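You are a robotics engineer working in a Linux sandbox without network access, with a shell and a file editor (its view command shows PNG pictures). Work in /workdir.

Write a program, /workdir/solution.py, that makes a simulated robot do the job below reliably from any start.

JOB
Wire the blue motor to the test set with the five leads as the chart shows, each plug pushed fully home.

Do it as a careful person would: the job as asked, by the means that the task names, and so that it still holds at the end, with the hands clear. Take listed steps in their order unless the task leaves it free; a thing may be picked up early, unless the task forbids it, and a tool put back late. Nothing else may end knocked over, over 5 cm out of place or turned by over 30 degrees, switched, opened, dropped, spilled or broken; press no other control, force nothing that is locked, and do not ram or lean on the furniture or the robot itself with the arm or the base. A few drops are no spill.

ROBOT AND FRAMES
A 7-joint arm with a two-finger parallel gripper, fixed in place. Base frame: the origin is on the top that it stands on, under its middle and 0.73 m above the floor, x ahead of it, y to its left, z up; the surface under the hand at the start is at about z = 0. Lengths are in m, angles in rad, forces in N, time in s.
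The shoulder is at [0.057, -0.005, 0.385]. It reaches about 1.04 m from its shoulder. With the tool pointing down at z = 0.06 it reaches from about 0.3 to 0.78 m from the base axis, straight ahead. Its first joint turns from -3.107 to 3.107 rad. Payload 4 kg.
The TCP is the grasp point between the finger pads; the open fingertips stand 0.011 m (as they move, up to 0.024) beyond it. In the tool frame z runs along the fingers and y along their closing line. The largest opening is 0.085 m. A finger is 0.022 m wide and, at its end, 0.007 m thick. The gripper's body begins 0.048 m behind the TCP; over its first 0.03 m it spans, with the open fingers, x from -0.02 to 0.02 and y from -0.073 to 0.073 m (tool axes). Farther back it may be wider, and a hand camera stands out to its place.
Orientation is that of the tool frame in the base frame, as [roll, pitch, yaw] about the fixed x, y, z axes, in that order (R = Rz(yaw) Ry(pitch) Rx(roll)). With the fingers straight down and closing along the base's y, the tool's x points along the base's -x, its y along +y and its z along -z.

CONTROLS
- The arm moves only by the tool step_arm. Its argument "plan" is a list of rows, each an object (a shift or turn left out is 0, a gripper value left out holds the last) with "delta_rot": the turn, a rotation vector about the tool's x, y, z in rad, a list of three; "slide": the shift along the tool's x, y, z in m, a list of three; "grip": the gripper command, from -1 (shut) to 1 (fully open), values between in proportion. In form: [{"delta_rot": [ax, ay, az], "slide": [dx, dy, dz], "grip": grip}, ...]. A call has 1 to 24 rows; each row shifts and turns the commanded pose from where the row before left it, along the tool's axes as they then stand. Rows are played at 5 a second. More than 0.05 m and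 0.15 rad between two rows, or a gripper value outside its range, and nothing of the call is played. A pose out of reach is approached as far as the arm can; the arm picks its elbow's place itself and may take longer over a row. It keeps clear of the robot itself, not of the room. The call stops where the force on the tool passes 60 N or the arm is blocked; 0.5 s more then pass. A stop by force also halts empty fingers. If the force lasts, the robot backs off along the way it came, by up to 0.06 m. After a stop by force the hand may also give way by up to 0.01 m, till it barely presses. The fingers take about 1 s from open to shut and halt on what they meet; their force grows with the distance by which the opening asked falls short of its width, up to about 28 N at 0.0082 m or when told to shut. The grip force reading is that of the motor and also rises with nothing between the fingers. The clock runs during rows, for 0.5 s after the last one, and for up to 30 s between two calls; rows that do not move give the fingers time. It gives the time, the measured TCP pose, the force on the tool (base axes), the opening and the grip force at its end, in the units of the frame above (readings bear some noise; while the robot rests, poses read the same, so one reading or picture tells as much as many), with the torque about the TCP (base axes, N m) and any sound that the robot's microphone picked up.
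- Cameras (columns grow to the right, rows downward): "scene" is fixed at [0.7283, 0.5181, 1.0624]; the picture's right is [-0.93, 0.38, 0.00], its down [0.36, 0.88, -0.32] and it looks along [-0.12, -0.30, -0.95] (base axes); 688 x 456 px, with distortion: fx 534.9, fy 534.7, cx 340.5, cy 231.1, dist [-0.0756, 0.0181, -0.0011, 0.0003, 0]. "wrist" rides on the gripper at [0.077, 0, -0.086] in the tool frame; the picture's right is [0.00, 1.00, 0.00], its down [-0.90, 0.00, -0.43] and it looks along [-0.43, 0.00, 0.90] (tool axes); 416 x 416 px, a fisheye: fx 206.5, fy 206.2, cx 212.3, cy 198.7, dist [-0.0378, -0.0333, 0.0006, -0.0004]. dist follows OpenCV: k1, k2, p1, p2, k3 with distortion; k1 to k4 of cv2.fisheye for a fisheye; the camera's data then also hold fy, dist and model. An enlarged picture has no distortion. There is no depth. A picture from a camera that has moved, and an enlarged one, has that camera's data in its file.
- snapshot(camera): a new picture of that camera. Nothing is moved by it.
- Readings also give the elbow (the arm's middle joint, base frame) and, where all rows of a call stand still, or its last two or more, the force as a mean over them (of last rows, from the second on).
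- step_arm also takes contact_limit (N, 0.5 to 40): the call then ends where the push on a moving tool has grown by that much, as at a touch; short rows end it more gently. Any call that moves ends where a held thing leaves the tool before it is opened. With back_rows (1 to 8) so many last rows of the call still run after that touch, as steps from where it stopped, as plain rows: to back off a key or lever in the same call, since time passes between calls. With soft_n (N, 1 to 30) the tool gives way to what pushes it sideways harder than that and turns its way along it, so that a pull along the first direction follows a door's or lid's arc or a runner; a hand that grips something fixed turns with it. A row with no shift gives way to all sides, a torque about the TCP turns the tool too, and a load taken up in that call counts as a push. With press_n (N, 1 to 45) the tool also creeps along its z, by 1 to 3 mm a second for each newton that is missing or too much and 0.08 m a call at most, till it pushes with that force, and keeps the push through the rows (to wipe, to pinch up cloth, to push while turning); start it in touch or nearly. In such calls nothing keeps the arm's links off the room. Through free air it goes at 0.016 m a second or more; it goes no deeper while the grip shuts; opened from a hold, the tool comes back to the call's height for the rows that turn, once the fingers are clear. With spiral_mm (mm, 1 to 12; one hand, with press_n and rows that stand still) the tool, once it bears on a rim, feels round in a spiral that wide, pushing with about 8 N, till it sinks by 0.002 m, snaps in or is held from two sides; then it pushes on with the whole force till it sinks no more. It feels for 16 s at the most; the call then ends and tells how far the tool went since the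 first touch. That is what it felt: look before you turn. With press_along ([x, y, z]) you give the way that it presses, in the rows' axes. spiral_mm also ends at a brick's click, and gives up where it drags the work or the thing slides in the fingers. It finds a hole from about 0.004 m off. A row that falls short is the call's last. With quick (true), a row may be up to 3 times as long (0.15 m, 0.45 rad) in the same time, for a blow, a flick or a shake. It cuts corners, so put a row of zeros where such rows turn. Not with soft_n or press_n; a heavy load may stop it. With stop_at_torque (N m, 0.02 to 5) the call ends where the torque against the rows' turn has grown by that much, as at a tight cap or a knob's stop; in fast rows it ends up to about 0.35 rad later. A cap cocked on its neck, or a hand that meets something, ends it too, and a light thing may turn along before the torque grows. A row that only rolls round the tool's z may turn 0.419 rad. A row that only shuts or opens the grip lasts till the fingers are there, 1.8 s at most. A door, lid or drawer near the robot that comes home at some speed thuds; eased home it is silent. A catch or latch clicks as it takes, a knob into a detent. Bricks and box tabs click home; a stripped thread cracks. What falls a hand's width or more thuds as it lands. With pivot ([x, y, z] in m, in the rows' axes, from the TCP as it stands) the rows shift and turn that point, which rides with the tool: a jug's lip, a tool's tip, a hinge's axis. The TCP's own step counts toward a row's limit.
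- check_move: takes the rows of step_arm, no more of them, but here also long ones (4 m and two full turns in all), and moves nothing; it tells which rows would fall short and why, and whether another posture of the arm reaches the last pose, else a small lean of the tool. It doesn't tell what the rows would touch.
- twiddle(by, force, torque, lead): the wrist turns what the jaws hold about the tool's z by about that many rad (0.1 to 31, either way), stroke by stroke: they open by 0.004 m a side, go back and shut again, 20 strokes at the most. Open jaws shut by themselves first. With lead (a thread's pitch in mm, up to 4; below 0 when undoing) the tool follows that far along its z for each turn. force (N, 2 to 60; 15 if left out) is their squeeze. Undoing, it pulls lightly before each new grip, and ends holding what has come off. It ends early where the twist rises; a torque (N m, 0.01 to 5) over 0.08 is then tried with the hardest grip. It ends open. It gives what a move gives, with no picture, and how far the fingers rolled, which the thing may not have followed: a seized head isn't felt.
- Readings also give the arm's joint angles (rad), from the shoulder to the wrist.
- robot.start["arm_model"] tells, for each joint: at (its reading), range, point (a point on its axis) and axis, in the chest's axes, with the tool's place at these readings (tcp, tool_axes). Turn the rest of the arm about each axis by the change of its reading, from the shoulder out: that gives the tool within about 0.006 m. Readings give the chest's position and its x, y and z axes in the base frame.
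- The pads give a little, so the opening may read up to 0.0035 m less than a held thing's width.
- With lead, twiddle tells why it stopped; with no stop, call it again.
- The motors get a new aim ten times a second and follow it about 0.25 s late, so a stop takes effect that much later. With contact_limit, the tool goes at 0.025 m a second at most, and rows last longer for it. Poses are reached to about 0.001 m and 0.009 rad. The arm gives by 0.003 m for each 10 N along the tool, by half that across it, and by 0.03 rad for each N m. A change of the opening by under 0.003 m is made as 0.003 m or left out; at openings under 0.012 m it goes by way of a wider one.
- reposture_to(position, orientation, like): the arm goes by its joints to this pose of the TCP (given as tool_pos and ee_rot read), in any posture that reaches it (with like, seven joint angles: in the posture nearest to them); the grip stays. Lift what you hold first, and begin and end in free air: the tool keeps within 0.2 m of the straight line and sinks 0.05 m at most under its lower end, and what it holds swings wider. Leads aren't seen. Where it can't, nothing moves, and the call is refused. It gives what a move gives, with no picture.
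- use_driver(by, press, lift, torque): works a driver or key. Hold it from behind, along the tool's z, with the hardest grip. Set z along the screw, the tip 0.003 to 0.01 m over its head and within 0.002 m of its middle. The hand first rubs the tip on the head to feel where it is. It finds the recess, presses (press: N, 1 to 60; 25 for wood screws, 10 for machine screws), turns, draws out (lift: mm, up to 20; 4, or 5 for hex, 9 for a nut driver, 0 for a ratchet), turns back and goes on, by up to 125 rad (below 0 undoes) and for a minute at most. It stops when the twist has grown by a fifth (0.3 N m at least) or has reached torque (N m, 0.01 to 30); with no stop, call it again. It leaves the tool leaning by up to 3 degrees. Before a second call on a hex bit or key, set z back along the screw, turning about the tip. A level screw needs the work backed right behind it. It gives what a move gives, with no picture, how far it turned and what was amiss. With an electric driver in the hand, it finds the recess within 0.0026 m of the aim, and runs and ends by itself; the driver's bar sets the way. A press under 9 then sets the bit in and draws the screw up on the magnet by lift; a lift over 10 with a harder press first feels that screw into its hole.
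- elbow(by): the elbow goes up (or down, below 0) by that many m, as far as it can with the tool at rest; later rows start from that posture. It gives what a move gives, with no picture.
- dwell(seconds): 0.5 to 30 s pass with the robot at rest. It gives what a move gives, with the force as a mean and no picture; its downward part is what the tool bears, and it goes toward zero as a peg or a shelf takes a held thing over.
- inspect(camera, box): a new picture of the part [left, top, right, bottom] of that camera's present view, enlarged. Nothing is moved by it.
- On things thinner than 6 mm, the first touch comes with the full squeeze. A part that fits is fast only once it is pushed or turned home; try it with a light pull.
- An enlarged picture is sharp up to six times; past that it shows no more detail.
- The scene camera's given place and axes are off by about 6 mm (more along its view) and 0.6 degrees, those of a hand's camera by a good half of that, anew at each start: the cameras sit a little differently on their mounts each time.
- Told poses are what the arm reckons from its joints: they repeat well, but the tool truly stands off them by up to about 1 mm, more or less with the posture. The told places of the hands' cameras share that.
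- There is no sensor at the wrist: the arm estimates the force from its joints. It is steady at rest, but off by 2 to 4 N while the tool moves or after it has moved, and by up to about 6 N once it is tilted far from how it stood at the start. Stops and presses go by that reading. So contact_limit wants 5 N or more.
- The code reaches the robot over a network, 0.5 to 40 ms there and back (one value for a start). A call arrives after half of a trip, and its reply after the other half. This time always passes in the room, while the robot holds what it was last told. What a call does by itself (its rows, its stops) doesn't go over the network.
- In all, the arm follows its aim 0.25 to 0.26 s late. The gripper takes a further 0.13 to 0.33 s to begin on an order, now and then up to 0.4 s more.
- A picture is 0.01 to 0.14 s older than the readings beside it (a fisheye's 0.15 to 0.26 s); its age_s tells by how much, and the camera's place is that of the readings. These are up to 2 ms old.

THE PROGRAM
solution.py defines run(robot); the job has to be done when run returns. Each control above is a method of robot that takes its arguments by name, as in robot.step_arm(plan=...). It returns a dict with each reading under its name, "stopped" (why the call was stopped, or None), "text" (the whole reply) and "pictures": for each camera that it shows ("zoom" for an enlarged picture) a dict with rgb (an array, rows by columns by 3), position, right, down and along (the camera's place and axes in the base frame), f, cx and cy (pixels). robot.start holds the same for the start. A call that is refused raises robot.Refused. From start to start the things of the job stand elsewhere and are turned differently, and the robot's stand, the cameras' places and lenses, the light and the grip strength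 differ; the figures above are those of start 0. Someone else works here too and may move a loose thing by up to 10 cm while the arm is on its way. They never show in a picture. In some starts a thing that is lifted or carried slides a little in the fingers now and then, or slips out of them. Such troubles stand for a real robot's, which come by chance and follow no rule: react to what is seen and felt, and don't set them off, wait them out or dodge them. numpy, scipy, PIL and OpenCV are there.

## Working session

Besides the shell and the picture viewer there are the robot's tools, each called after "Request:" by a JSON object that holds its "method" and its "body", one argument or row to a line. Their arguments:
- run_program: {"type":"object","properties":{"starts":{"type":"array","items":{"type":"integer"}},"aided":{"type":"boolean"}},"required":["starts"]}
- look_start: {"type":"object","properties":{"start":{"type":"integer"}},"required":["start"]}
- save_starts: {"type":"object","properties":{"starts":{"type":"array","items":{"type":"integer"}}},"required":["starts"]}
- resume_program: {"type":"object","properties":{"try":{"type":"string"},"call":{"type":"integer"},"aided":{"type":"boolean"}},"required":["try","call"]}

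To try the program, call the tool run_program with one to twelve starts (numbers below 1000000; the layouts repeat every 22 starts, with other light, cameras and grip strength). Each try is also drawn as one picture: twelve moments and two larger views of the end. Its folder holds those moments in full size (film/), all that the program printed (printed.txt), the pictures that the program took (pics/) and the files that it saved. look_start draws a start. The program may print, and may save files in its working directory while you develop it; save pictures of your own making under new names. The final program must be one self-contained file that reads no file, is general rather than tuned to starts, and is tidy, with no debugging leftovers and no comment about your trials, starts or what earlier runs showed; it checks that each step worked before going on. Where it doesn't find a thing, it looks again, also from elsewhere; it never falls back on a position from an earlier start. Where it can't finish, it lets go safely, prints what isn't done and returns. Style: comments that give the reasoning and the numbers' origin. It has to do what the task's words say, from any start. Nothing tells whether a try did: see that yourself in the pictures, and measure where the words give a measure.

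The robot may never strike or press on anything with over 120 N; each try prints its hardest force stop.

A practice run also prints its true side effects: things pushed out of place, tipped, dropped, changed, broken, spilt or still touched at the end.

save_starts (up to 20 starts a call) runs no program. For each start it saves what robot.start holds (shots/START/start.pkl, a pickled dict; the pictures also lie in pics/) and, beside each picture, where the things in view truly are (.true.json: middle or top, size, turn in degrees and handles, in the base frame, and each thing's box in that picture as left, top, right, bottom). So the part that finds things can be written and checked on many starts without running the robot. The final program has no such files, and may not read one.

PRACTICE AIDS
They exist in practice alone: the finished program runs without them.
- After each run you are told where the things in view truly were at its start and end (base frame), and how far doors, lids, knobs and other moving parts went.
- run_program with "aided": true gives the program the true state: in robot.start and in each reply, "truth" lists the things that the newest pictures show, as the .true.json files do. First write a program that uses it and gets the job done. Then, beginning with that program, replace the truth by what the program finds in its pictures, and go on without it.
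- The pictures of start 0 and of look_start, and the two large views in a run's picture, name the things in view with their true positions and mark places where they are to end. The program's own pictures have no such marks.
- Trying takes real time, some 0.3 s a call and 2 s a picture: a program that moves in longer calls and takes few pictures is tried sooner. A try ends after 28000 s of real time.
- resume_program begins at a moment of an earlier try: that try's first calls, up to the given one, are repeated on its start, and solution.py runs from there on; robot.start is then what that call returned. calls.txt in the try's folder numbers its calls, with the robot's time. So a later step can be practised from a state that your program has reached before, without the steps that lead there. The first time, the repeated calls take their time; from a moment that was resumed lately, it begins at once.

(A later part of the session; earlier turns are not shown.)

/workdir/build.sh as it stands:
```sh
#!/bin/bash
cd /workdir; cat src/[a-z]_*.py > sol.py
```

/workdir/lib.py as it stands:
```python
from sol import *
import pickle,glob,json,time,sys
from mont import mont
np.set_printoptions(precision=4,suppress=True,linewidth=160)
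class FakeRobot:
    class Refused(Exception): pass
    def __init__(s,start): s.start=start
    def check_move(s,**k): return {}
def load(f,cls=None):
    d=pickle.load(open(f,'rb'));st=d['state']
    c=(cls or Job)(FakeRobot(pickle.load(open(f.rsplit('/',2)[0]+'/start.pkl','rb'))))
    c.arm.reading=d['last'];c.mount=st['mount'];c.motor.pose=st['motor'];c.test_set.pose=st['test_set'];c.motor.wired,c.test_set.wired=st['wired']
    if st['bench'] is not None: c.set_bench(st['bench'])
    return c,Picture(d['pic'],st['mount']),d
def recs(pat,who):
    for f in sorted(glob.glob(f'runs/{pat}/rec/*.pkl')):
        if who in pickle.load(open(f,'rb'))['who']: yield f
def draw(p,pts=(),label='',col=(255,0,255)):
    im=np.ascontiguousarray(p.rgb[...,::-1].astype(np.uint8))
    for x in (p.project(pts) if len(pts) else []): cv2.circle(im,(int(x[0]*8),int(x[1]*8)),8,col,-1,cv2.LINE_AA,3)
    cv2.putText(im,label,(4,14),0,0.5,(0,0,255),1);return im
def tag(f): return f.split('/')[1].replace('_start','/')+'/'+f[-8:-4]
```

```bash
cd /workdir && sed -n 254,338p src/e_job.py
```

```text
                if any(self.arm.best_merit(way, self.obstacles() + [BENCH]) > 0.25
                       for way, _, _ in self.routes(grip, spot, device, socket)):
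                    yield spot

    @staticmethod
    def body_holds(plug):
        """Ways to take a plug: each is a grip, what it takes, and how far that lies behind the plug's front."""
        turned = [Plug(plug.colour, after(plug.pose, np.eye(6)[3] * yaw), plug.likeness, plug.view) for yaw in (ASKEW, -ASKEW)]
        return [(grip, plug, 0.0) for grip in BODY_GRIPS] + [(grip, piece, 0.0) for grip in ASKEW_GRIPS for piece in turned]

    def holds(self, plug):
        """Ways to take a lead in order to move its plug, the surest first."""
        @functools.lru_cache(maxsize=None)
        def risk(hold):
            grip, piece, back = hold
            tight = max(0.0, 1 - self.descent(grip, piece.pose)[1] / ROOM)
            return (max(0.0, 0.001 - self.neighbours_clear(grip, piece.pose)) / 0.001 + 3 * grip.is_crossed(piece)
                    + (1 + 4 * grip.tilt if grip.floor else 3 * (not grip.lands_free(piece)))
                    + 4 * self.has_missed(grip.pose(piece.pose)) + 5 * back * (1 + 2 * grip.tilt)
                    + 1.5 * (grip in ASKEW_GRIPS) + (1 + 2 * tight if tight else 0))

        def feasible(hold):
            return self.is_feasible(*hold[:2], least=0.0005)

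        holds = sorted(self.body_holds(plug), key=risk)
        yield from filter(feasible, [hold for hold in holds if risk(hold) < 2])
        holds = [hold for hold in holds if risk(hold) >= 2]
        holds += [(grip, piece, back) for back, piece in self.look_along(plug)[1::2] for grip in CABLE_GRIPS
                  if not self.is_overhung(piece.pose[:3, 3])]
        yield from filter(feasible, sorted(holds, key=risk))

    def moves(self, plug, spots):
        """Pairs of a hold and a spot.  As a last resort the plug is only shifted, which takes less reach."""
        holds, again = itertools.tee(self.holds(plug))
        yield from ((hold, spot) for hold in holds for spot in spots)
        yield from ((hold, lying_plug(*spot[:2, 3], hold[1].yaw)) for hold in again for spot in spots)

    def way_aside(self, grip, piece, back, spot):
        """The way on which a hold brings its plug to the spot, or None."""
        start, end = grip.pose(piece.pose), grip.pose(spot @ frame((piece.pose[2, 3] - spot[2, 3], 0, -back)))
        if back:
            # Hanging by its cable the plug touches down pin first, and is laid as the hand goes back.
            over = shifted(end, UP * (back + PIN) + spot[:3, 2] * (back + PIN))
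            way = [shifted(start, UP * 0.02), raised_to(blend(start, over, 0.5), over[2, 3] + 0.015),
                   shifted(over, UP * 0.01), shifted(end, UP * 0.015), end]
            ways = [way] if self.tether_allows(piece.colour, over[:3, 3], CABLE_LENGTH + 0.06 - back) else []
        else:
            # The last bit goes pin first, which lays the cable straight behind the plug.
            before = shifted(end, UP * 0.025 - spot[:3, 2] * 0.02)
            ways = [[shifted(start, UP * 0.025), before, shifted(end, UP * 0.01), end],
                    [aloft(start), aloft(before), before, shifted(end, UP * 0.01), end]]
        least = min(ROOM, self.descent(grip, piece.pose)[1] - 0.001)
        return next((way for way in ways
                     if hand_clearance(self.obstacles(), in_steps(way[0], way, step=0.02), grip.gap).min() > least), None)

    @staticmethod
    def pivot(grip, spot):
        """Poses from a grip on the plug at the spot to the first fine grip, with the pads just off the bench."""
        stages = np.linspace(*[(each.back, each.gap, each.tilt, each.roll) for each in (grip, FINE_GRIPS[0])], 4)
        return [shifted(Grip(*stage).pose(spot), UP * 0.002) for stage in stages[1:]]

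    def regrip(self, grip, spot):
        """Change to a fine grip.  The pads stay round the plug, or its cable would swing it back."""
        fine, before = FINE_GRIPS[0], None
        for _ in range(5):
            self.arm.open_to(0.017)
            self.arm.move(self.pivot(grip, spot))
            meant = self.shut_on(spot, fine)
            slip = (inverse(meant) @ self.held_pose(meant)[0])[2, 3]
            self.debug("slip", round(slip * 1000, 1))
            if -0.0028 < slip < 0.0035:
                return meant
            # A bent cable walks the plug by about the same way each time that the pads open.
            found = spot @ frame(UP * slip)
            walk = 0.0 if before is None else (inverse(before) @ found)[2, 3]
            grip, spot, before = fine, found @ frame(UP * 0.8 * walk), found
        raise Trouble("the cable keeps drawing the plug out of the pads")

    def take_aside(self, plug, device, socket):
        """Move a plug to a bare spot.  Returns as take() does; None if the plug had to be let go there."""
        spots = list(itertools.islice(self.bare_spots(plug, device, socket), 4))
        for (grip, piece, back), spot in self.moves(plug, spots):
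            down, way = self.descent(grip, piece.pose)[0], self.way_aside(grip, piece, back, spot)
            if not way:
                continue
```

```bash
cd /workdir && cat src/f_job.py && cat exp.py && cat dbg.sh ed.py
```

```text
# ---------------------------------------------------------------- a lead that runs under the motor

# In the motor's frame: where its shaft is gripped, and what it tips over when that is raised:
# the rear edge of its feet and then, from 5.4 degrees on, the rim of its fan cover.
SHAFT, TOE, HEEL = np.array([(-0.105, 0, -0.0785), (0.052, 0, -0.138), (0.105, 0, -0.133)])
OFF_SHAFT = frame((0, 0, -0.028))
TOE_PITCH = rad(5.4)
LIFT_PITCH = rad(16)    # the feet clear a cable by 0.005 m
SWING = rad(48)         # takes all of the front foot behind the line of the motor's axis, or nearly


def about(point, vector):
    return frame(point) @ frame(rotation=turn(vector)) @ frame(-point)


def tipped(pitch, swing):
    """The motor's motion, in its own frame, as its shaft is raised and swung toward the back."""
    on_toes = about(TOE, (0, min(pitch, TOE_PITCH), 0))
    heel, more = apply(on_toes, HEEL), max(0.0, pitch - TOE_PITCH)
    # On its rim it can roll; rolled back till the far foot touches, the near one is twice as high.
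    rolled = frame((0, (HEEL - SHAFT)[2] * more, 0)) @ about(SHAFT, (more, 0, 0))
    return about(heel, UP * swing) @ about(heel, (0, more, 0)) @ on_toes @ rolled


class Job(Wiring):
    def pinned(self):
        """The colour of a lead that runs between the motor's feet, where no plug can pass; or None."""
        for plug in self.overlook(*self.lookouts(self.motor)[0]):
            pieces = list(self.overview.cable(plug))
            u, v, _ = apply(inverse(self.motor.pose), (pieces[-1][1] if pieces else plug).pose[:3, 3])
            # A cable that goes round the feet keeps 0.05 m or more from the motor's axis.
            if -0.125 < u < 0 and abs(v) < 0.04:
                return plug.colour
        return None

    def lifts(self, swing):
        """Ways to take the shaft and set the motor down turned by the swing, or else by most of it.

        Each is the turn and the tool's poses.  The motor is too heavy to lift, but its shaft
        end weighs 22 N.  The hand comes from the front, so that one finger lies under the
        shaft, and leans over the motor, away from the robot's stand.
        """
        others = STAND + self.backdrop + self.test_set.boxes() + self.test_set.plug_boxes() + [BENCH]
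        # The stand's box is 0.008 m too large; some of that is kept in hand for the way back.
        room = -0.005 if swing > 0 else -0.008
        # Roll toward the front, lean, and the shaft's depth between the pads; all clear the terminal box.
        for part, (roll, lean, depth) in itertools.product((1.0, 0.9, 0.8, 0.7), ((55, 10, 0.02), (52, 10, 0.016))):
            rotation = turn([-rad(roll), 0, 0]) @ hand_rotation(np.pi, rad(lean))
            grip = frame(SHAFT - rotation @ (0, 0, TIP_Z - depth), rotation)
            pitches = [0, TOE_PITCH / 2, *np.linspace(TOE_PITCH, LIFT_PITCH, 3)]
            stages = [*((pitch, 0) for pitch in pitches), *((LIFT_PITCH, turned) for turned in np.linspace(0, part * swing, 4)),
                      *((pitch, part * swing) for pitch in pitches[-2::-1])]
            way = [self.motor.pose @ tipped(*stage) @ grip for stage in stages]
            # Aloft the hand leans farther over the motor, or the wrist would pass too near to the shoulder.
            leaning = frame(rotation=rotation.T @ turn([0, rad(18), 0]) @ rotation)
            first, last = way[0] @ OFF_SHAFT, way[-1] @ OFF_SHAFT
            way = [aloft(first @ leaning), first, *way, last, aloft(last @ leaning)]
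            if hand_clearance(others, in_steps(way[0], way, step=0.015), 0.013).min() > room:
                yield way, part * swing

    def swing_motor(self, swing):
        """Raise the motor by its shaft, turn it about its fan cover, and see where it stands."""
        arm = self.arm
        self.rise()
        arm.open_to(0.028)
        lift = next((lift for lift in self.lifts(swing) if arm.travel(lift[0], self.obstacles() + [BENCH])), None)
        if not lift:
            raise Trouble("the motor's shaft is out of reach")
        (above, before, grip, *way, _, beyond), turned = lift
        self.debug("lift", np.degrees(turned).round(), np.degrees(np.arccos(-grip[2, 2])).round())
        arm.move([before])
        if arm.attempt([grip], step=0.005, contact_limit=10):
            arm.open_to(0)
            # The arm sags by 0.012 m under the load, so each stage is aimed from where the last ended.
            for pose in way:
                if arm.gap > 0.008:     # the shaft is 0.012 m thick
                    arm.attempt([pose], step=0.005, angle=0.03)
                    self.debug("stage", np.round((arm.pose[:3, 3] - pose[:3, 3]) * 1000).astype(int), np.round(arm.force).astype(int), arm.gap, arm.reading["stopped"] or "")
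            self.debug("set down", arm.force.tolist(), arm.gap)
            arm.open_to(0.028)
            self.motor.pose, above = self.motor.pose @ tipped(0, turned), beyond
            self.test_set.may_have_moved = True     # the fan cover can brush it
        arm.attempt([arm.pose @ OFF_SHAFT, above], step=0.015)
        self.find_again(self.motor)

    def turn_motor(self, yaw):
        """Turn the motor till its axis has that bearing."""
        for _ in range(3):
            swing = wrap(yaw - bearing(self.motor.pose[:3, 0]))
            self.debug("=====", "turn", np.degrees(swing).round(), self.motor.pose[:3, 3].round(4))
            if abs(swing) < rad(7):
                return
            self.trouble_in(self.swing_motor, swing)

    def free_lead(self):
        """If the motor stands over a lead: turn it off that, wire the lead, and turn it back."""
        colour, yaw = self.pinned(), bearing(self.motor.pose[:3, 0])
        if colour:
            self.turn_motor(yaw + SWING)
            self.wire_lead(colour)
            self.turn_motor(yaw)

    def unwired(self):
        return [f"{colour} lead to {socket} of the {device.name}" for colour, sockets in CHART.items()
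                for device, socket in zip((self.test_set, self.motor), sockets) if socket not in device.wired]

    def work(self):
        if all(self.trouble_in(self.survey) for _ in range(3)):
            return
        for _ in range(2):
            self.trouble_in(self.free_lead)
            # Lead by lead: a cable that is fast at both ends can't be swept away by the next.
            for colour in CHART:
                self.wire_lead(colour)
            for device in self.devices:
                self.trouble_in(self.check_sockets, device)
            if not self.unwired():
                break
        self.rise()


def run(robot):
    job = Job(robot)
    try:
        job.work()
    except robot.Refused as refusal:
        print("The robot refused a call:", refusal)
        with contextlib.suppress(robot.Refused):
            job.recover()
    for connection in job.unwired():
        print("Not done:", connection)
from sol import *
from rec import *
np.set_printoptions(precision=4,suppress=True,linewidth=200)
class W(Job):
    def debug(s,tag,*a):
        a=list(a)
        if len(a)>1 and getattr(a[-1],'shape',0)==(4,4):
            if tag=='over': d=(inverse(a[-2])@a[-1])[:3,3]
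            else: d=a[-1][:3,3]-a[-2][:3,3]
            a[-2:]=[np.round(d*1000,1)]
        if a and isinstance(a[0],dict): a[0]=[round(float(v),3) for v in a[0].values()]
        out('DBG',tag,*a)
        if tag=='=====' and a and a[0]=='turn': import trap;s.rise();trap.shot(s,s.motor,.25)
        if tag=='stage' and s.watch:
            s.k+=1
            if s.k in (1,5,6,7,9): s.robot.inspect(camera='wrist',box=[90,40,340,290])
        if tag=='=====' and s.robot.n>s.cut: raise Cut()
    force=None;cut=1300;watch=False;k=0
    def wire_lead(s,colour):
        if s.force and s.force[0]==colour:
            dev=s.devices[s.force[1]];sock=CHART[colour][1-s.force[1]];s.force=None
            for _ in range(3):
                if sock not in dev.wired: s.debug('=====',colour,dev.name);s.trouble_in(s.connect,colour,dev,sock)
            if sock in dev.wired:
                s.debug('===== FORCED');s.trouble_in(s.lay_afresh,colour,dev,sock)
                s.rise();s.robot.snapshot(camera='scene')
        super().wire_lead(colour)
class Cut(Exception): pass
def run(robot):
    rb=Rec(robot);c=W(rb);rb.job=c
    n=int(os.getcwd().split('start')[-1])
    try:
        if n%22==13:
            import trap;trap.go(c,n)
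        elif n%22 in(7,10,15) and n<80:
            c.work()
        else:
            c.force={61:('green',1),63:('red',1),62:('blue',0),64:('yellow',0),41:('red',0)}.get(n);c.work()
    except Cut: pass
    finally: out('DBG ===== END',len(c.motor.wired)+len(c.test_set.wired),'t',rb.last['time_s'],'real',round(time.time()-rb.t0))
#!/bin/bash
# compact event log; lines of attempts that went straight through are left out unless $2 is set
for d in /workdir/runs/$1; do echo -n "## $(basename $d)"; awk '/^[0-9]/{n=$1} /^DBG/{ if ($2=="rings") next; if ($2=="=====") printf "\n[%s]", n; $1=""; printf "%s;", $0}' $d/log.txt | sed -E "s/===== //; s/ +/ /g; s/\[ /[/g; s/'//g; s/np.float64//g; s/, /,/g; s/test set/set/; s/; the commanded pose is now the measured one//; s/([^0-9])0\./\1./g; s/TROUBLE/!!/g; s/ nogrip [^;]*;//; s/rough \[[^]]*\] \[(\[[^]]*\]),\[[^]]*\],\[[^]]*\]\]/rough\1/; s/(over [^ ]* [^ ]*) \[[^]]*\]/\1/g; s/(circle [A-Za-z]* [^ ]*) \[[^]]*\]/\1/g; s/True/T/g; s/False/F/g" | { if [ -z "$2" ]; then grep -vE '^\[[0-9]+\] [a-z]+ [a-z]+;( rough[^;]*;( slip [^;]*;)+)? (norings; )?over [^;]*; hop [^;]*; push T [^;]*;$'; else cat; fi; }; done
class F:
    def __init__(s,n): s.p=next(iter(__import__('glob').glob(f'/workdir/src/{n}_*.py')));s.s=open(s.p).read()
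    def sub(s,a,b):
        assert s.s.count(a)==1,(s.s.count(a),a)
        s.s=s.s.replace(a,b);s.save();return s
    def cut(s,a,b,new):
        assert s.s.count(a)==1,(s.s.count(a),a)
        i=s.s.index(a);j=s.s.index(b,i) if b else len(s.s)
        s.s=s.s[:i]+new+s.s[j:];s.save();return s
    def save(s): open(s.p,'w').write(s.s)
```

```bash
cd /workdir && cat src/d_job.py
```

```text
# ---------------------------------------------------------------- the workplace

CRUISE_Z = 0.25         # the lowest point of the hand passes over seated cables at this height
CAMERA_TILT = rad(25.5)  # the camera looks this far off the tool's z, toward the fingers


def aloft(pose):
    return shifted(pose, UP * max(0.0, CRUISE_Z - apply(pose, hand_points(0.02))[:, 2].min()))


def view_pose(target, distance, side, tilt, aim):
    """The tool pose that shows the target `aim` above the picture's middle, clear of the fingers."""
    rotation = hand_rotation(side, tilt)
    ray = np.array([np.sin(aim - CAMERA_TILT), 0, np.cos(aim - CAMERA_TILT)])
    return frame(target - rotation @ (CAMERA_AT + distance * ray), rotation)


class Cell:
    """What is known of the workplace, and the ways to look at it."""

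    def __init__(self, robot):
        self.robot, self.arm = robot, Arm(robot)
        self.motor, self.test_set = new_motor(), new_test_set()
        self.devices = (self.motor, self.test_set)
        self.mount = np.eye(4)
        self.lens = robot.start["pictures"]["wrist"]
        self.bench = None       # frame on the front edge, level with the test set: x along it, y outward
        self.backdrop = []
        self.overview, self.loose = None, []

    def obstacles(self):
        boxes = STAND + self.backdrop
        for device in self.devices:
            if device.pose is not None:
                boxes = boxes + device.boxes() + device.plug_boxes()
        return boxes

    def set_bench(self, edge):
        """Lay the bench frame on that edge, and keep the arm off the chart and the wall."""
        self.bench = edge
        # The chart (0.42 m wide, 0.265 m high) stands behind the test set's right half, 0.40 m or more
        # from the edge, and leans back by 33 degrees.
        chart = Box(self.bench @ frame((0, -0.40, 0), turn([rad(33), 0, 0])), (-0.24, -0.1, 0), (0.38, 0, 0.32))
        # The bench is 0.70 m deep.  The elbow is 0.02 m thicker than the links, and strays by 0.04 m.
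        self.arm.wall = Box(self.bench, (-2, -2, -1), (2, -0.64, 2))
        self.backdrop = [chart, self.arm.wall]

    def on_bench(self, points):
        """Points in the bench frame."""
        return apply(inverse(self.bench), points)

    def snapshot(self):
        return Picture(self.robot.snapshot(camera="wrist")["pictures"]["wrist"], self.mount)

    def enlarge(self, points):
        """An enlarged picture of the part of the wrist camera's view that holds the points."""
        # The camera's told place rides with the tool, so the lens's first picture tells the box.
        lens = Picture(self.lens, self.mount)
        lens.pose = self.arm.pose @ frame(CAMERA_AT, turn([0, -CAMERA_TILT, 0]) @ turn(UP * np.pi / 2)) @ self.mount
        # Beyond 125 px from the middle an undistorted picture spends its pixels on the rim.
        pixels = np.clip(lens.project(points), lens.centre - 125, lens.centre + 125)
        middle = (pixels.min(0) + pixels.max(0)) / 2
        half = max(np.ptp(pixels, axis=0).max() / 2, 35)       # six times is the sharpest
        middle = np.clip(middle, lens.centre - 125 + half, lens.centre + 125 - half)
        box = np.round(np.r_[middle - half, middle + half]).astype(int).tolist()
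        return Picture(self.robot.inspect(camera="wrist", box=box)["pictures"]["zoom"], self.mount)

    def rise(self):
        above = aloft(self.arm.pose)
        if apart(self.arm.pose, above)[0] > 0.005:
            self.arm.attempt([above])

    def go_to(self, poses):
        """Take the hand to the first of the poses that it can get to from above."""
        self.rise()
        boxes = self.obstacles() + [BENCH]
        for pose in poses:
            way = [aloft(pose), pose]
            if hand_clearance(boxes, in_steps(way[0], way), self.arm.gap).min() < 0.012:
                continue
            if self.arm.travel(way, boxes):
                self.arm.move([pose])
                self.arm.rest()
                return True
        return False

    def look_down(self, target, distance, side, aim=rad(15)):
        """Put the camera over the target, with its side as near to `side` as the arm allows."""
        return self.go_to(view_pose(target, distance, side + rad(swing), CAMERA_TILT - aim + rad(lean), aim)
                          for lean in (0, 20, -20) for swing in (0, 45, -45, 90, -90, 180))

    def spot(self, device, picture, centre, reach):
        """Take the device's rough pose from a wide picture, if it shows there."""
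        score, pose = match_panel(picture, device, centre, reach, rad(np.arange(-180, 180, 6)))
        # A panel in full view correlates by 0.6 to 0.8, other things by 0.45 at most.
        if score > 0.5:
            device.pose = match_panel(picture, device, pose[:3, 3], 0.02,
                                      bearing(pose[:3, 0]) + rad(np.arange(-6, 6.1, 1.5)))[1]
        return score > 0.5

    def first_views(self):
        """The pictures of the start, then new ones toward the left, away from the wall."""
        yield from (Picture(self.robot.start["pictures"][camera], np.eye(4)) for camera in ("scene", "wrist"))
        for toward, radius in ((15, 0.5), (40, 0.45), (15, 0.35), (25, 0.65)):
            self.look_down(apply(flat_frame(0, 0, 0.1, rad(toward)), (radius, 0, 0)), 0.37, rad(toward))
            yield self.snapshot()

    def find_devices(self):
        """Rough poses of the bench's edge and of both devices."""
        for count, picture in enumerate(self.first_views()):
            found = [device for device in self.devices
                     if device.pose is not None or self.spot(device, picture, np.array([0.45, 0.1, 0.1]), 0.4)]
            if len(found) == 2 or found and count:
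                break
        else:
            raise Trouble("neither the motor nor the test set is to be seen")
        # They stand in a row along the bench, 0.28 m apart and some 0.3 m from its edge.
        row = flat_frame(*found[-1].pose[:2, 3], 0.0, bearing(sum(device.pose[:3, 0] for device in found)))
        row = row @ frame((0.28 * (found[-1] is self.motor), 0, 0))
        if len(found) == 2:
            row = flat_frame(*row[:3, 3], bearing(self.test_set.pose[:3, 3] - self.motor.pose[:3, 3] + 0.4 * row[:3, 0]))
        self.take_edge(Picture(self.robot.start["pictures"]["scene"], np.eye(4)), row @ frame((0, 0.3, 0)))
        for device in self.devices:
            if device.pose is None:
                device.pose = row @ frame((-0.28 * (device is self.motor), 0, device.height))
            self.locate(device)

    def locate(self, device):
        """Look from above for a device within 0.15 m of where it is thought to be."""
        for u, v, side in ((0, 0, 0), (0, 0.05, -90), (0.08, 0.05, 45), (-0.08, 0.05, -45)):
            if (self.look_down(apply(device.pose, (u, v, 0)), 0.3, bearing(self.bench[:3, 0]) + rad(side))
                    and self.spot(device, self.snapshot(), device.pose[:3, 3], 0.15)):
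                return
        raise Trouble(f"the {device.name} is not to be seen")

    def take_edge(self, picture, guess):
        contrast, edge = find_edge(picture, guess)
        edge = edge if contrast > 0.3 else guess      # the true edge has 0.45 or more
        self.set_bench(edge @ frame((apply(inverse(edge), guess[:3, 3])[0], 0, 0)))

    def read_rings(self, device, reach, names):
        """An enlarged picture of those sockets, and the rings found in it."""
        around = np.vstack([plane_grid(device.socket(name), *[0.01 + reach] * 3).reshape(-1, 3) for name in names])
        picture = self.enlarge(around)
        return picture, find_rings(picture, device, names, reach)

    def face(self, device, side, tilt):
        """Point the camera at a device's sockets from that side of it, with the hand at that tilt (degrees)."""
        middle = apply(device.pose, (*np.mean(list(device.sockets.values()), axis=0), 0))
        side = bearing(device.pose[:3, 0]) + rad(side)
        return self.go_to(view_pose(middle, 0.21, side + rad(swing), rad(tilt), rad(10)) for swing in (0, 30, -30))

    def sight(self, device, side, tilt):
        """Fit a device to its free rings.  Returns the picture, the device and the rings; None if they don't show."""
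        free = device.free_sockets()
        if not self.face(device, side, tilt):
            return None
        picture, rings = self.read_rings(device, 0.012, free)
        if len(rings) < max(1, len(free) - 1):
            return None
        pose, misfit = fit_panel(picture, device, rings, np.array([0.01, 0.01, 0.001, 0.005, 0.005, 0.1]))
        if misfit > 0.0004:
            return None
        device.pose = pose
        return picture, device, rings

    def survey(self):
        """Find both devices, measure the camera's mount on their rings, and then the bench's edge."""
        self.find_devices()
        # Views from several sides and slants tell a shifted camera from a shifted device.
        views = [(self.test_set, 0, 20), (self.test_set, -90, -25), (self.test_set, -90, 20),
                 (self.motor, -90, -25), (self.motor, 0, 20), (self.motor, 90, 20), (self.motor, -90, 40)]
        sightings = list(filter(None, itertools.starmap(self.sight, views)))
        if any(sum(seen is device for _, seen, _ in sightings) < 2 for device in self.devices):
            raise Trouble("too few good views of the sockets")
        self.mount, poses = calibrate(sightings)
        for device, pose in poses.items():
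            device.pose = pose
        # The scene camera puts the edge up to 0.025 m off, and plugs lie as near to it as that.
        if self.look_down(apply(self.bench, (-0.15, -0.1, 0)), 0.45, bearing(self.bench[:3, 1]), aim=0.0):
            self.take_edge(self.snapshot(), self.bench)

    def find_again(self, device):
        """Bring the pose of a device up to date; it keeps the old one if nothing better is seen."""
        device.may_have_moved, known = False, device.pose
        with contextlib.suppress(Trouble):
            self.locate(device)
        distance, angle = apart(known, device.pose)
        if distance < 0.006 and angle < rad(4):     # within the error of a wide picture
            device.pose = known
        return self.sight(device, -90, -25) or self.sight(device, -90, 20)

    def check_sockets(self, device):
        """Strike off the sockets that have lost their plug."""
        if device.wired and (self.face(device, -90, -25) or self.face(device, -90, -10)):
            for name, rays in self.read_rings(device, 0.003, list(device.wired))[1].items():
                if len(rays) >= 44:     # of 48; seen aslant, a plug hides a quarter of its ring
                    del device.wired[name]

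    def bench_view(self, picture, centre, radius):
        return BenchView(picture, centre, radius, self.bench, self.obstacles() + finger_boxes(self.arm.pose, self.arm.gap))

    def lookouts(self, device):
        """Places (u, v, camera side) in the bench frame to look down on, the device's own end first."""
        motor = self.on_bench(self.motor.pose[:3, 3])[0]
        ends = [(motor - 0.13, -0.13, np.pi), (0.14, -0.13, 0.0)]
        own, other = ends if device is self.motor else ends[::-1]
        return [own, (motor / 2, -0.17, -np.pi / 2), (own[0], -0.27, own[2]), other, (motor / 2, -0.05, own[2])]

    def overlook(self, u, v, side):
        """Look down on that part of the bench, and note the loose plugs there."""
        centre = apply(self.bench, (u, v, 0))
        if not self.look_down(centre, 0.38, bearing(self.bench[:3, 0]) + side):
            return []
        self.overview = self.bench_view(self.snapshot(), centre, 0.36)
        self.loose = self.overview.plugs()
        return self.loose

    def close_view(self, plug):
        around = plane_grid(frame(plug.middle), 0.045, 0.045, 0.045).reshape(-1, 3)
        return self.bench_view(self.enlarge(around), plug.middle, 0.06)

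    def look_closer(self, plug):
        """The plug as an enlarged picture shows it, or None if there is none after all."""
        view = self.close_view(plug)
        seen = view.plug_near(plug.colour, plug.middle)
        if seen.likeness < 0.35 or not view.sees(seen.middle):
            return None
        pose = view.pin_first(plug.colour, fit_outline(view.picture, seen.pose, is_rough=True))
        return Plug(plug.colour, fit_outline(view.picture, pose), seen.likeness, view)

    def look_along(self, plug):
        """The pieces of a plug's cable, from an enlarged picture in which the fingers hide none of it."""
        middle = apply(plug.pose, (0, 0, -0.13))
        if not self.look_down(middle, 0.36, bearing(-self.bench[:3, 1])):
            return []
        picture = self.enlarge(plane_grid(frame(middle), 0.13, 0.13, 0.13).reshape(-1, 3))
        return list(self.bench_view(picture, middle, 0.13).cable(plug))

    def find_plug(self, colour, device):
        for u, v, side in self.lookouts(device):
            centre = apply(self.bench, (u, v, 0))
            plugs = [plug for plug in self.overlook(u, v, side) if plug.colour == colour]
            # Sure ones first, and of a lead's two plugs the nearer.
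            for plug in sorted(plugs, key=lambda plug: np.linalg.norm(plug.middle - centre) + (plug.likeness < 0.55)):
                camera = self.overview.picture
                if np.abs(camera.project(plug.middle) - camera.centre).max() > 100:
                    self.look_down(plug.middle, 0.38, bearing(self.bench[:3, 0]) + side)
                seen = self.look_closer(plug)
                if seen:
                    self.loose = [other for other in self.loose if other is not plug]
                    return seen
        raise OutOfReach(f"no loose {colour} plug is to be seen")
```

```bash
cd /workdir && ./dbg.sh '029_*' | sed -E 's/ stage[^;]*;//g' | cut -c1-330; cat t3.py; cat fake.py; cat rp.py
```

```text
## 029_start29
[90] turn 48.0 [.2661 .2566 .1377]; lift 48.0 55.0; set down [17.8,7.0,3.5] .0103;
[129] turn -1.0 [.3038 .1808 .1382];
[131] black set; rough[.13,-.19];
[261] turn -49.0 [.3031 .1808 .138 ]; lift -49.0 55.0; set down [.6,-1.1,2.0] .0;
[300] turn -17.0 [.2881 .2399 .1382]; lift -17.0 53.0; set down [1.0,.6,1.5] .0;
[339] turn -2.0 [.2911 .26 .138 ];
[434] green set; !! the arm stopped: stopped in row 6: the held thing left the tool;
[558] blue set; !! the arm stopped: stopped in row 5: the held thing left the tool;
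[588] blue set; !! the arm stopped: its elbow is at the wall;
[619] blue set; !! the arm stopped: its elbow is at the wall;
[652] blue set; !! the arm stopped: its elbow is at the wall;
[867] END 10 t 1222.2 real 1513;
## 029_start37
[85] turn 48.0 [.3835 .1358 .1379]; lift 48.0 55.0; set down [2.6,-5.6,-.5] .0103;
[123] turn -1.0 [.422 .0602 .1381];
[125] black set; rough[.15,-.18]; slip .6; over 3.0 5.6; hop 1.6; hop .6; hop 5.5; push T -12.9;
[251] turn -49.0 [.4216 .0599 .1381]; lift -49.0 55.0; set down [-2.8,6.5,13.7] .0108;
[294] turn -3.0 [.3876 .1356 .1378];
[661] END 10 t 869.3 real 1063;
## 029_start51
[88] turn 48.0 [.2673 .2567 .138 ]; lift 48.0 56.0; set down [.1,5.0,6.2] .0103;
[127] turn -1.0 [.3019 .1801 .1374];
[129] black set; rough[.11,-.19];
[205] black motor; rough[-.43,-.24];
[236] black motor; rough[-.41,-.2];
[300] turn -49.0 [.3015 .1801 .1373]; lift -49.0 56.0; set down [16.3,5.6,1.9] .0103;
[345] turn -2.0 [.2753 .2635 .1377];
[347] yellow set; over 1.0 5.6; hop -.5; hop 4.6; push F -5.7; circle F -6.9; circle F -7.7; circle T -12.6;
[654] red motor; rough[-.41,-.12];
[738] END 10 t 982.8 real 1273;
## 029_start54
[85] turn 48.0 [.3769 .1941 .1379]; lift 48.0 56.0; set down [6.8,1.4,4.6] .0104;
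[125] turn -1.0 [.4215 .1219 .1378];
[127] black set; !! there is no way to get at the black plug;
[207] black set; !! there is no way to get at the black plug; afresh; drawn T [-1.7,-1.2,-1.2] .0128;
[245] black motor; noroute [(1,0,46,86)]; rough[-.27,-.09];
[275] black motor; noroute [(1,0,13,89)]; rough[-.31,-.07]; slip 8.1; slip 5.1; slip 3.5; over .4 7.7; hop 6.1; push T -17.4;
[334] black set; rough[.04,-.11]; !! the fingers landed on something;
[420] turn -50.0 [.4214 .1213 .138 ]; lift -50.0 56.0; set down [-4.4,-2.1,-6.7] .0;
[458] turn -24.0 [.405 .1693 .1379]; lift -24.0 56.0; set down [2.3,-1.0,1.0] .0;
[502] turn -3.0 [.4049 .2097 .1378];
[880] END 10 t 1254.2 real 1550;
## 029_start59
[89] turn 48.0 [.3843 .1358 .1383]; lift 48.0 55.0; set down [.5,-.1,.8] .0106;
[127] turn -1.0 [.4223 .0601 .138 ];
[268] turn -49.0 [.4222 .0603 .1378]; lift -49.0 55.0; set down [2.1,8.3,-13.7] .0109;
[310] turn -4.0 [.3858 .1366 .1381];
[569] red set; rough[.06,-.18];
[606] red set; rough[.13,-.13]; slip -6.3; slip -8.8; slip -7.8; slip -4.6; slip 7.1; !! the cable keeps drawing the plug out of the pads;
[671] red set; rough[.15,-.11]; slip -6.3; slip -7.8; slip -8.7; slip -5.9; slip -3.0; !! the cable keeps drawing the plug out of the pads;
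[835] END 10 t 1130.3 real 1550;
## 029_start76
[86] turn 48.0 [.3764 .1948 .1382]; lift 48.0 56.0; set down [9.0,15.7,1.9] .0104;
[126] turn -1.0 [.4225 .1259 .1381];
[128] black set; !! there is no way to get at the black plug;
[212] black set; rake -.0013 [.06,-.19];
[276] turn -49.0 [.4227 .126 .138 ]; lift -49.0 56.0; set down [1.5,-1.1,3.7] .0;
[319] turn -10.0 [.4014 .2053 .1383]; lift -10.0 55.0; set down [20.9,.4,-4.3] .0104;
[364] turn -1.0 [.4029 .221 .1384];
[463] green set; rough[.1,-.08];
[498] green set; rough[.09,-.05];
[534] green set; !! the arm stopped: its elbow is at the wall;
[570] green set; !! the green plug lies under the wired leads;
[577] green motor; rake .0001 [-.3,-.14];
[650] green set; !! the green plug lies under the wired leads; afresh; drawn T [-.6,-.7,-.3] .0128;
[694] green motor; !! no loose green plug is to be seen;
[744] green set; !! no loose green plug is to be seen;
[785] green motor; !! no loose green plug is to be seen;
[829] green set; !! no loose green plug is to be seen;
[870] green motor; !! no loose green plug is to be seen;
[919] green set; !! no loose green plug is to be seen;
[959] green motor; !! no loose green plug is to be seen;
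[1008] green set; !! no loose green plug is to be seen;
[1048] green motor; !! no loose green plug is to be seen;
[1092] green set; !! no loose green plug is to be seen;
[1133] green motor; !! no loose green plug is to be seen;
[1181] blue set; noroute [(1,0,1000,127)]; rough[.19,-.05]; slip -.2; over -.4 6.2; hop 4.8; push T -12.0;
[1271] red set; !! no loose red plug is to be seen;
[1317] red motor;
[1317] END 6 t 1863.2 real 1805;
from fake import *
np.set_printoptions(precision=2)
for run,n,col,sock in (('029_start29',588,'blue','N2'),('029_start76',534,'green','PE')):
    c,plug=exact(run,n,col,1);B=c.obstacles()+[BENCH];m=c.arm.model;g=FINE_GRIPS[0]
    f=next(f for f in recs(run,'look_again') if int(f[-8:-4])>n);q0=load(f)[0].arm.joints
    print(run,q0,load(f)[0].arm.pose[:3,3])
    routes=list(c.routes(g,plug.pose,c.test_set,sock));down=c.descent(g,plug.pose)[0]
    for way,lean,carry in routes[:6]:
        q,mer=m.follow(q0,in_steps(down[1],way),B)
        Q=m.postures(down[0]);Q2,M=m.follow(Q,in_steps(down[0],down+way),B);i=np.argsort(-M)[:1]
        print(round(np.degrees(lean)),'from here',q[0],mer,'best',M[i],Q[i],Q2[i])
    q=q0;way=routes[0][0]
    for p in in_steps(down[1],way[:6],step=.06,angle=.3):
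        for x in in_steps(frame(*[a[0] for a in m.forward(q)[:2]]),[p],step=.02,angle=.05): q=m.solve(q,x,4)[0]
        print('   ',p[:3,3],q[0],np.array(m.room(q,[c.arm.wall])).ravel())
"""Development only: a kinematic stand-in for the robot."""
from rp import *
class Kin:
    class Refused(Exception): pass
    def __init__(s,start,last):
        s.start=start;s.m=ArmModel(start);s.q=np.array([last['joint angles']]);s.gap=last['finger_gap'];s.held=.013;s.n=0
        s.pose=frame(*[p[0] for p in s.m.forward(s.q)[:2]])
    def read(s):
        s.n+=1
        return {'tool_pos':s.pose[:3,3].tolist(),'ee_rot':Rotation.from_matrix(s.pose[:3,:3]).as_euler('xyz').tolist(),'joint angles':s.q[0].tolist(),'finger_gap':s.gap,'contact_force':[0,0,0],'wrist_torque':[0,0,0],'stopped':None,'text':'','time_s':0}
    def step_arm(s,plan,**k):
        assert 1<=len(plan)<=24
        for r in plan:
            assert np.linalg.norm(r.get('slide',[0]))<=.05 and np.linalg.norm(r.get('delta_rot',[0]))<=.15
            s.pose=s.pose@frame(r.get('slide',(0,0,0)),turn(r.get('delta_rot',(0,0,0))));s.q=s.m.solve(s.q,s.pose,5)[0]
            if 'grip' in r: s.gap=(r['grip']+1)/2*FULL_GAP or s.held
        return s.read()
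    def reposture_to(s,position,orientation,like):
        s.q=np.array([like]);s.pose=frame(position,Rotation.from_euler('xyz',orientation).as_matrix());return s.read()
    def dwell(s,**k): return s.read()
    def elbow(s,**k): return s.read()
    def check_move(s,**k): return {}
    def inspect(s,**k): pass
def kin(c):
    c.robot=c.arm.robot=Kin(c.robot.start,c.arm.reading);c.arm.reading=c.robot.read()
    c.look_again=lambda plug,grip:(c.arm.move([shifted(grip.pose(plug.pose),UP*HOVER)]),plug.pose)[1];c.snapshot=lambda:None
    return c
def finds(run):
    """call numbers before each find_plug"""
    r=[];prev=''
    for f in sorted(glob.glob(f'runs/{run}/rec/*.pkl')):
        who=pickle.load(open(f,'rb'))['who']
        if 'overlook' in who and 'overlook' not in prev: r.append(int(f[-8:-4])-1)
        prev=who
    return r
# replay find_plug from records: rp(run, call number of the ===== line)
from lib import *
def rp(run,n,colour,cls=None):
    fs=[f for f in sorted(glob.glob(f'runs/{run}/rec/*.pkl')) if int(f[-8:-4])>n]
    ov=None
    for f in fs:
        who=pickle.load(open(f,'rb'))['who']
        if 'overlook' in who: ov=f
        elif 'find_plug/look_closer' in who:
            c,p,d=load(ov,cls);eye=p.pose[:3,3]
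            ray=p.pose[:3,:3]@[0,-np.sin(rad(15)),np.cos(rad(15))];centre=eye-ray*eye[2]/ray[2]
            c.overview=c.bench_view(p,centre,.36);c.loose=c.overview.plugs()
            c2,p2,_=load(f,cls);c.arm.reading=c2.arm.reading;c.enlarge=lambda pts:p2
            mid=p2.pose[:3,3]-p2.pose[:3,2]*p2.pose[2,3]/p2.pose[2,2]
            plug=min((x for x in c.loose if x.colour==colour),key=lambda x:np.linalg.norm(x.middle-mid),default=None)
            if plug is None: print('none',run,n);return
            c.loose.remove(plug);seen=c.look_closer(plug)
            if seen: return c,seen
def top(c,plug,marks=()):
    mid=c.on_bench(plug.middle);g=plane_grid(c.bench@frame((mid[0],-.16,.004)),.22,.18,.001)[::-1]
    im=np.ascontiguousarray(c.overview.picture.sample(g)[...,::-1].astype(np.uint8))
    px=lambda p:(int((c.on_bench(p)[0]-mid[0]+.22)*1000),int((.02-c.on_bench(p)[1])*1000))
    for m in [plug.pose]+list(marks): cv2.arrowedLine(im,px(apply(m,(0,0,-.04))),px(apply(m,(0,0,.016))),(255,0,255) if m is plug.pose else (255,255,0),1)
    return im
def exact(run,n,colour,dev,cls=None):
    """find_plug itself, on the recorded pictures after call n"""
    fs=iter([f for f in sorted(glob.glob(f'runs/{run}/rec/*.pkl')) if int(f[-8:-4])>n and 'find_plug' in pickle.load(open(f,'rb'))['who']][:12])
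    import itertools as it
    f0=next(fs);c=load(f0,cls)[0];fs=it.chain([f0],fs)
    def pic(*a):
        c2,p,d=load(next(fs),cls);c.arm.reading=c2.arm.reading;return p
    c.snapshot=c.enlarge=pic;c.look_down=lambda *a,**k:True
    plug=c.find_plug(colour,c.devices[dev]);del c.look_down
    return c,plug
```

```bash
cd /workdir && ./build.sh && python t3.py 2>&1 | cut -c1-200 | head -60; cat rec.py | head -60; sed -n 555,592p runs/029_start29/log.txt | cut -c1-220 | head -5
```

```text
029_start29 [[ 1.48  1.45  1.09  1.76 -2.34  0.38  1.02]] [0.6  0.38 0.07]
-90 from here [-0.16  0.95 -0.89  1.69 -2.77 -0.54  1.25] [-inf] best [0.47] [[ 1.37  0.81  0.85  1.76 -0.21  0.11 -0.58]] [[-0.07  0.91 -0.08  1.77 -0.97  0.83 -0.66]]
-90 from here [-0.18  0.89 -0.83  1.7  -3.01 -0.54  1.4 ] [-inf] best [0.47] [[ 1.36  0.8   0.82  1.76 -0.02  0.11 -0.76]] [[-0.09  0.91 -0.12  1.77 -0.94  0.81 -0.68]]
-75 from here [-0.16  1.03 -0.93  1.5  -2.87 -0.81  1.51] [-inf] best [0.47] [[ 1.36  0.8   0.82  1.76 -0.02  0.11 -0.76]] [[-0.08  1.   -0.16  1.53 -0.66  1.01 -0.77]]
-75 from here [-0.13  0.96 -0.82  1.51 -3.03 -0.81  1.62] [-inf] best [0.47] [[ 1.35  0.79  0.8   1.76  0.11  0.11 -0.89]] [[-0.07  1.   -0.15  1.53 -0.66  1.01 -0.77]]
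-105 from here [-0.2   0.88 -0.86  1.87 -2.71 -0.27  0.89] [-inf] best [0.46] [[ 1.39  0.82  0.89  1.76 -0.5   0.12 -0.3 ]] [[ 0.04  0.84  0.08  2.01 -1.42  0.78 -0.43]]
-105 from here [-0.24  0.86 -0.86  1.9  -2.98 -0.24  1.07] [-inf] best [0.47] [[ 1.37  0.81  0.85  1.76 -0.21  0.11 -0.58]] [[-0.06  0.85 -0.07  2.   -1.36  0.68 -0.46]]
    [0.6  0.38 0.02] [ 1.48  1.56  1.08  1.71 -2.42  0.38  1.  ] [0.34 0.64]
    [0.6  0.38 0.05] [ 1.48  1.48  1.08  1.74 -2.36  0.38  1.01] [0.33 0.69]
    [0.59 0.37 0.08] [ 1.31  1.19  0.82  1.75 -2.11  0.23  0.88] [0.31 0.78]
    [0.57 0.36 0.1 ] [ 0.9   0.92  0.24  1.74 -1.9  -0.12  0.83] [0.23 0.79]
    [0.56 0.35 0.13] [ 0.55  0.85 -0.2   1.72 -2.15 -0.31  1.08] [0.17 0.81]
    [0.54 0.34 0.15] [ 0.3   0.83 -0.47  1.7  -2.36 -0.41  1.21] [0.12 0.69]
    [0.53 0.34 0.16] [ 0.11  0.86 -0.66  1.68 -2.54 -0.48  1.26] [0.09 0.51]
    [0.52 0.33 0.18] [-0.06  0.91 -0.8   1.68 -2.69 -0.52  1.27] [0.05 0.36]
    [0.51 0.32 0.2 ] [-0.2   0.96 -0.91  1.69 -2.83 -0.54  1.26] [-0.    0.23]
    [0.5  0.31 0.21] [-0.34  1.02 -1.    1.73 -2.95 -0.53  1.23] [-0.05  0.11]
    [0.51 0.26 0.21] [-0.47  1.04 -1.04  1.75 -2.93 -0.6   1.3 ] [-0.1   0.12]
    [0.51 0.2  0.21] [-0.6   1.05 -1.06  1.74 -2.92 -0.69  1.38] [-0.14  0.13]
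    [0.51 0.2  0.18] [-0.59  1.11 -1.02  1.75 -2.89 -0.63  1.4 ] [-0.14  0.16]
029_start76 [[ 1.01  1.2   0.46  1.5  -1.31 -0.23  0.41]] [0.68 0.37 0.07]
-90 from here [-0.32  1.04 -0.89  1.46 -2.99 -0.79  1.48] [-inf] best [0.53] [[ 1.23  0.93  0.88  1.52  2.8  -0.27  2.62]] [[ 0.    1.01  0.21  1.45  2.17 -1.17  2.46]]
-90 from here [ 0.9   0.94  0.33  1.67 -1.76 -0.19  0.87] [-inf] best [0.53] [[ 1.23  0.93  0.88  1.52  2.8  -0.27  2.62]] [[ 0.04  1.02  0.27  1.45  2.13 -1.21  2.48]]
-75 from here [-0.22  1.11 -0.85  1.23 -3.01 -1.08  1.7 ] [-inf] best [0.66] [[ 1.23  0.93  0.88  1.52  2.8  -0.27  2.62]] [[ 0.03  1.12  0.24  1.16  2.31 -1.4   2.46]]
-75 from here [ 1.05  1.08  0.57  1.62 -1.59 -0.05  0.61] [-inf] best [0.66] [[ 1.23  0.93  0.88  1.52  2.8  -0.27  2.62]] [[ 0.06  1.13  0.28  1.17  2.27 -1.42  2.48]]
-105 from here [-0.37  0.98 -0.91  1.68 -2.93 -0.5   1.21] [-inf] best [0.52] [[ 1.23  0.93  0.88  1.52  2.8  -0.27  2.62]] [[-0.03  0.92  0.15  1.7   1.99 -0.95  2.49]]
-105 from here [ 0.97  0.96  0.43  1.69 -1.7  -0.13  0.72] [-inf] best [0.52] [[ 1.23  0.93  0.88  1.52  2.8  -0.27  2.62]] [[ 0.02  0.93  0.23  1.71  1.94 -1.    2.52]]
    [0.68 0.37 0.02] [ 0.98  1.29  0.39  1.45 -1.21 -0.3   0.31] [0.33 0.88]
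    [0.68 0.37 0.05] [ 1.    1.23  0.43  1.48 -1.26 -0.26  0.37] [0.33 0.9 ]
    [0.66 0.35 0.08] [ 0.87  1.09  0.28  1.51 -1.8  -0.22  0.88] [0.29 0.92]
    [0.65 0.33 0.1 ] [ 0.6   0.98 -0.06  1.52 -2.06 -0.36  1.17] [0.24 0.92]
    [0.63 0.32 0.13] [ 0.37  0.93 -0.32  1.51 -2.28 -0.47  1.34] [0.19 0.77]
    [0.61 0.3  0.15] [ 0.17  0.92 -0.52  1.5  -2.47 -0.57  1.44] [0.15 0.58]
    [0.6  0.29 0.16] [ 0.01  0.94 -0.67  1.47 -2.64 -0.66  1.49] [0.12 0.42]
    [0.59 0.28 0.18] [-0.13  0.98 -0.78  1.45 -2.78 -0.73  1.5 ] [0.07 0.27]
    [0.58 0.26 0.2 ] [-0.26  1.02 -0.86  1.45 -2.92 -0.77  1.49] [0.03 0.14]
    [0.57 0.25 0.21] [-0.38  1.07 -0.93  1.48 -3.04 -0.8   1.46] [-0.02  0.01]
    [0.58 0.2  0.21] [-0.48  1.08 -0.94  1.46 -3.03 -0.88  1.53] [-0.05  0.02]
    [0.58 0.14 0.21] [-0.57  1.1  -0.95  1.41 -3.02 -0.98  1.6 ] [-0.09  0.04]
    [0.58 0.14 0.18] [-0.57  1.15 -0.93  1.42 -3.   -0.93  1.62] [-0.09  0.06]
"""Development only: a robot proxy that records calls, pictures and truth."""
import pickle, time, numpy as np, cv2, traceback, sys, os
KNOWN=('time_s','tool_pos','ee_rot','contact_force','wrist_torque','finger_gap','gripper_force','joint angles','elbow','chest position','chest axes',"joints allow a turn about the tool's z of",'mean force')
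def out(*a):
    with open('log.txt','a') as f: print(*a,file=f)
class Rec:
    def __init__(s,robot,n0=0):
        s._r=robot;s.start=robot.start;s.Refused=robot.Refused;s.n=n0;s.last=robot.start;s.t0=time.time()
        os.makedirs('rec',exist_ok=True)
        pickle.dump(robot.start,open('start.pkl','wb'))
        s.truth=robot.start.get('truth');s.job=None
    def __getattr__(s,name):
        f=getattr(s._r,name)
        def call(**k):
            s.n+=1
            who='/'.join(fr.name for fr in traceback.extract_stack()[:-1] if fr.filename.endswith('sol.py'))[-60:]
            try: r=f(**k)
            except s.Refused as e:
                out(s.n,name,'REFUSED',e,who);raise
            if r.get('truth'): s.truth=r['truth']
            if 'tool_pos' in r:
                s.last=r
                extra=[l[:80] for l in r['text'].split('\n') if l.split(':')[0] not in KNOWN]
                if name=='reposture_to': extra.append('like '+str(np.round(np.subtract(r['joint angles'],k['like']),2).tolist()))
                extra=[e for e in extra if not e.startswith(('hardest press','stops so far','mean force'))]
                out(s.n,name[:4],'t',r['time_s'],'p',r['tool_pos'],'F',r['contact_force'],'gap',r['finger_gap'],'q',np.round(r['joint angles'],1).tolist(),who.split('/',0)[0][-34:],extra or '')
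            elif name=='check_move':
                if 'would fall short' in r['text']: out(s.n,'check',r['text'][:170],who[-30:])
            for cam,pic in r.get('pictures',{}).items():
                st={}
                if s.job is not None:
                    st=dict(mount=s.job.mount,motor=s.job.motor.pose,test_set=s.job.test_set.pose,wired=(dict(s.job.motor.wired),dict(s.job.test_set.wired)),bench=s.job.bench)
                pickle.dump(dict(pic=pic,last={a:b for a,b in s.last.items() if a not in('pictures','truth')},truth=r.get('truth'),who=who,state=st),open(f'rec/{s.n:04d}.pkl','wb'))
                out(s.n,'pic',cam,'f',pic['f'],who[-40:])
            return r
        return call
517 step t 712.6 p [0.2204, 0.3862, 0.2815] F [-0.8, -0.5, 0.3] gap 0.022 q [1.2, 0.5, 0.2, 1.7, -0.3, 1.1, 2.3] /look_down/go_to/move/attempt/play 
518 dwel t 713.7 p [0.2204, 0.3861, 0.2817] F [-0.8, -0.4, 0.2] gap 0.022 q [1.2, 0.5, 0.2, 1.7, -0.3, 1.1, 2.3] plug/overlook/look_down/go_to/rest 
519 pic wrist f 206.5 e_in/connect/find_plug/overlook/snapshot
521 step t 715.7 p [0.113, 0.4153, 0.2877] F [-0.9, -0.1, 0.7] gap 0.022 q [1.4, 0.4, 0.2, 1.8, -0.3, 1.1, 2.0] own/go_to/travel/move/attempt/play 
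522 step t 716.4 p [0.1138, 0.4166, 0.2878] F [-1.0, -0.7, 0.6] gap 0.022 q [1.4, 0.4, 0.2, 1.8, -0.3, 1.0, 2.0] /look_down/go_to/move/attempt/play 
```

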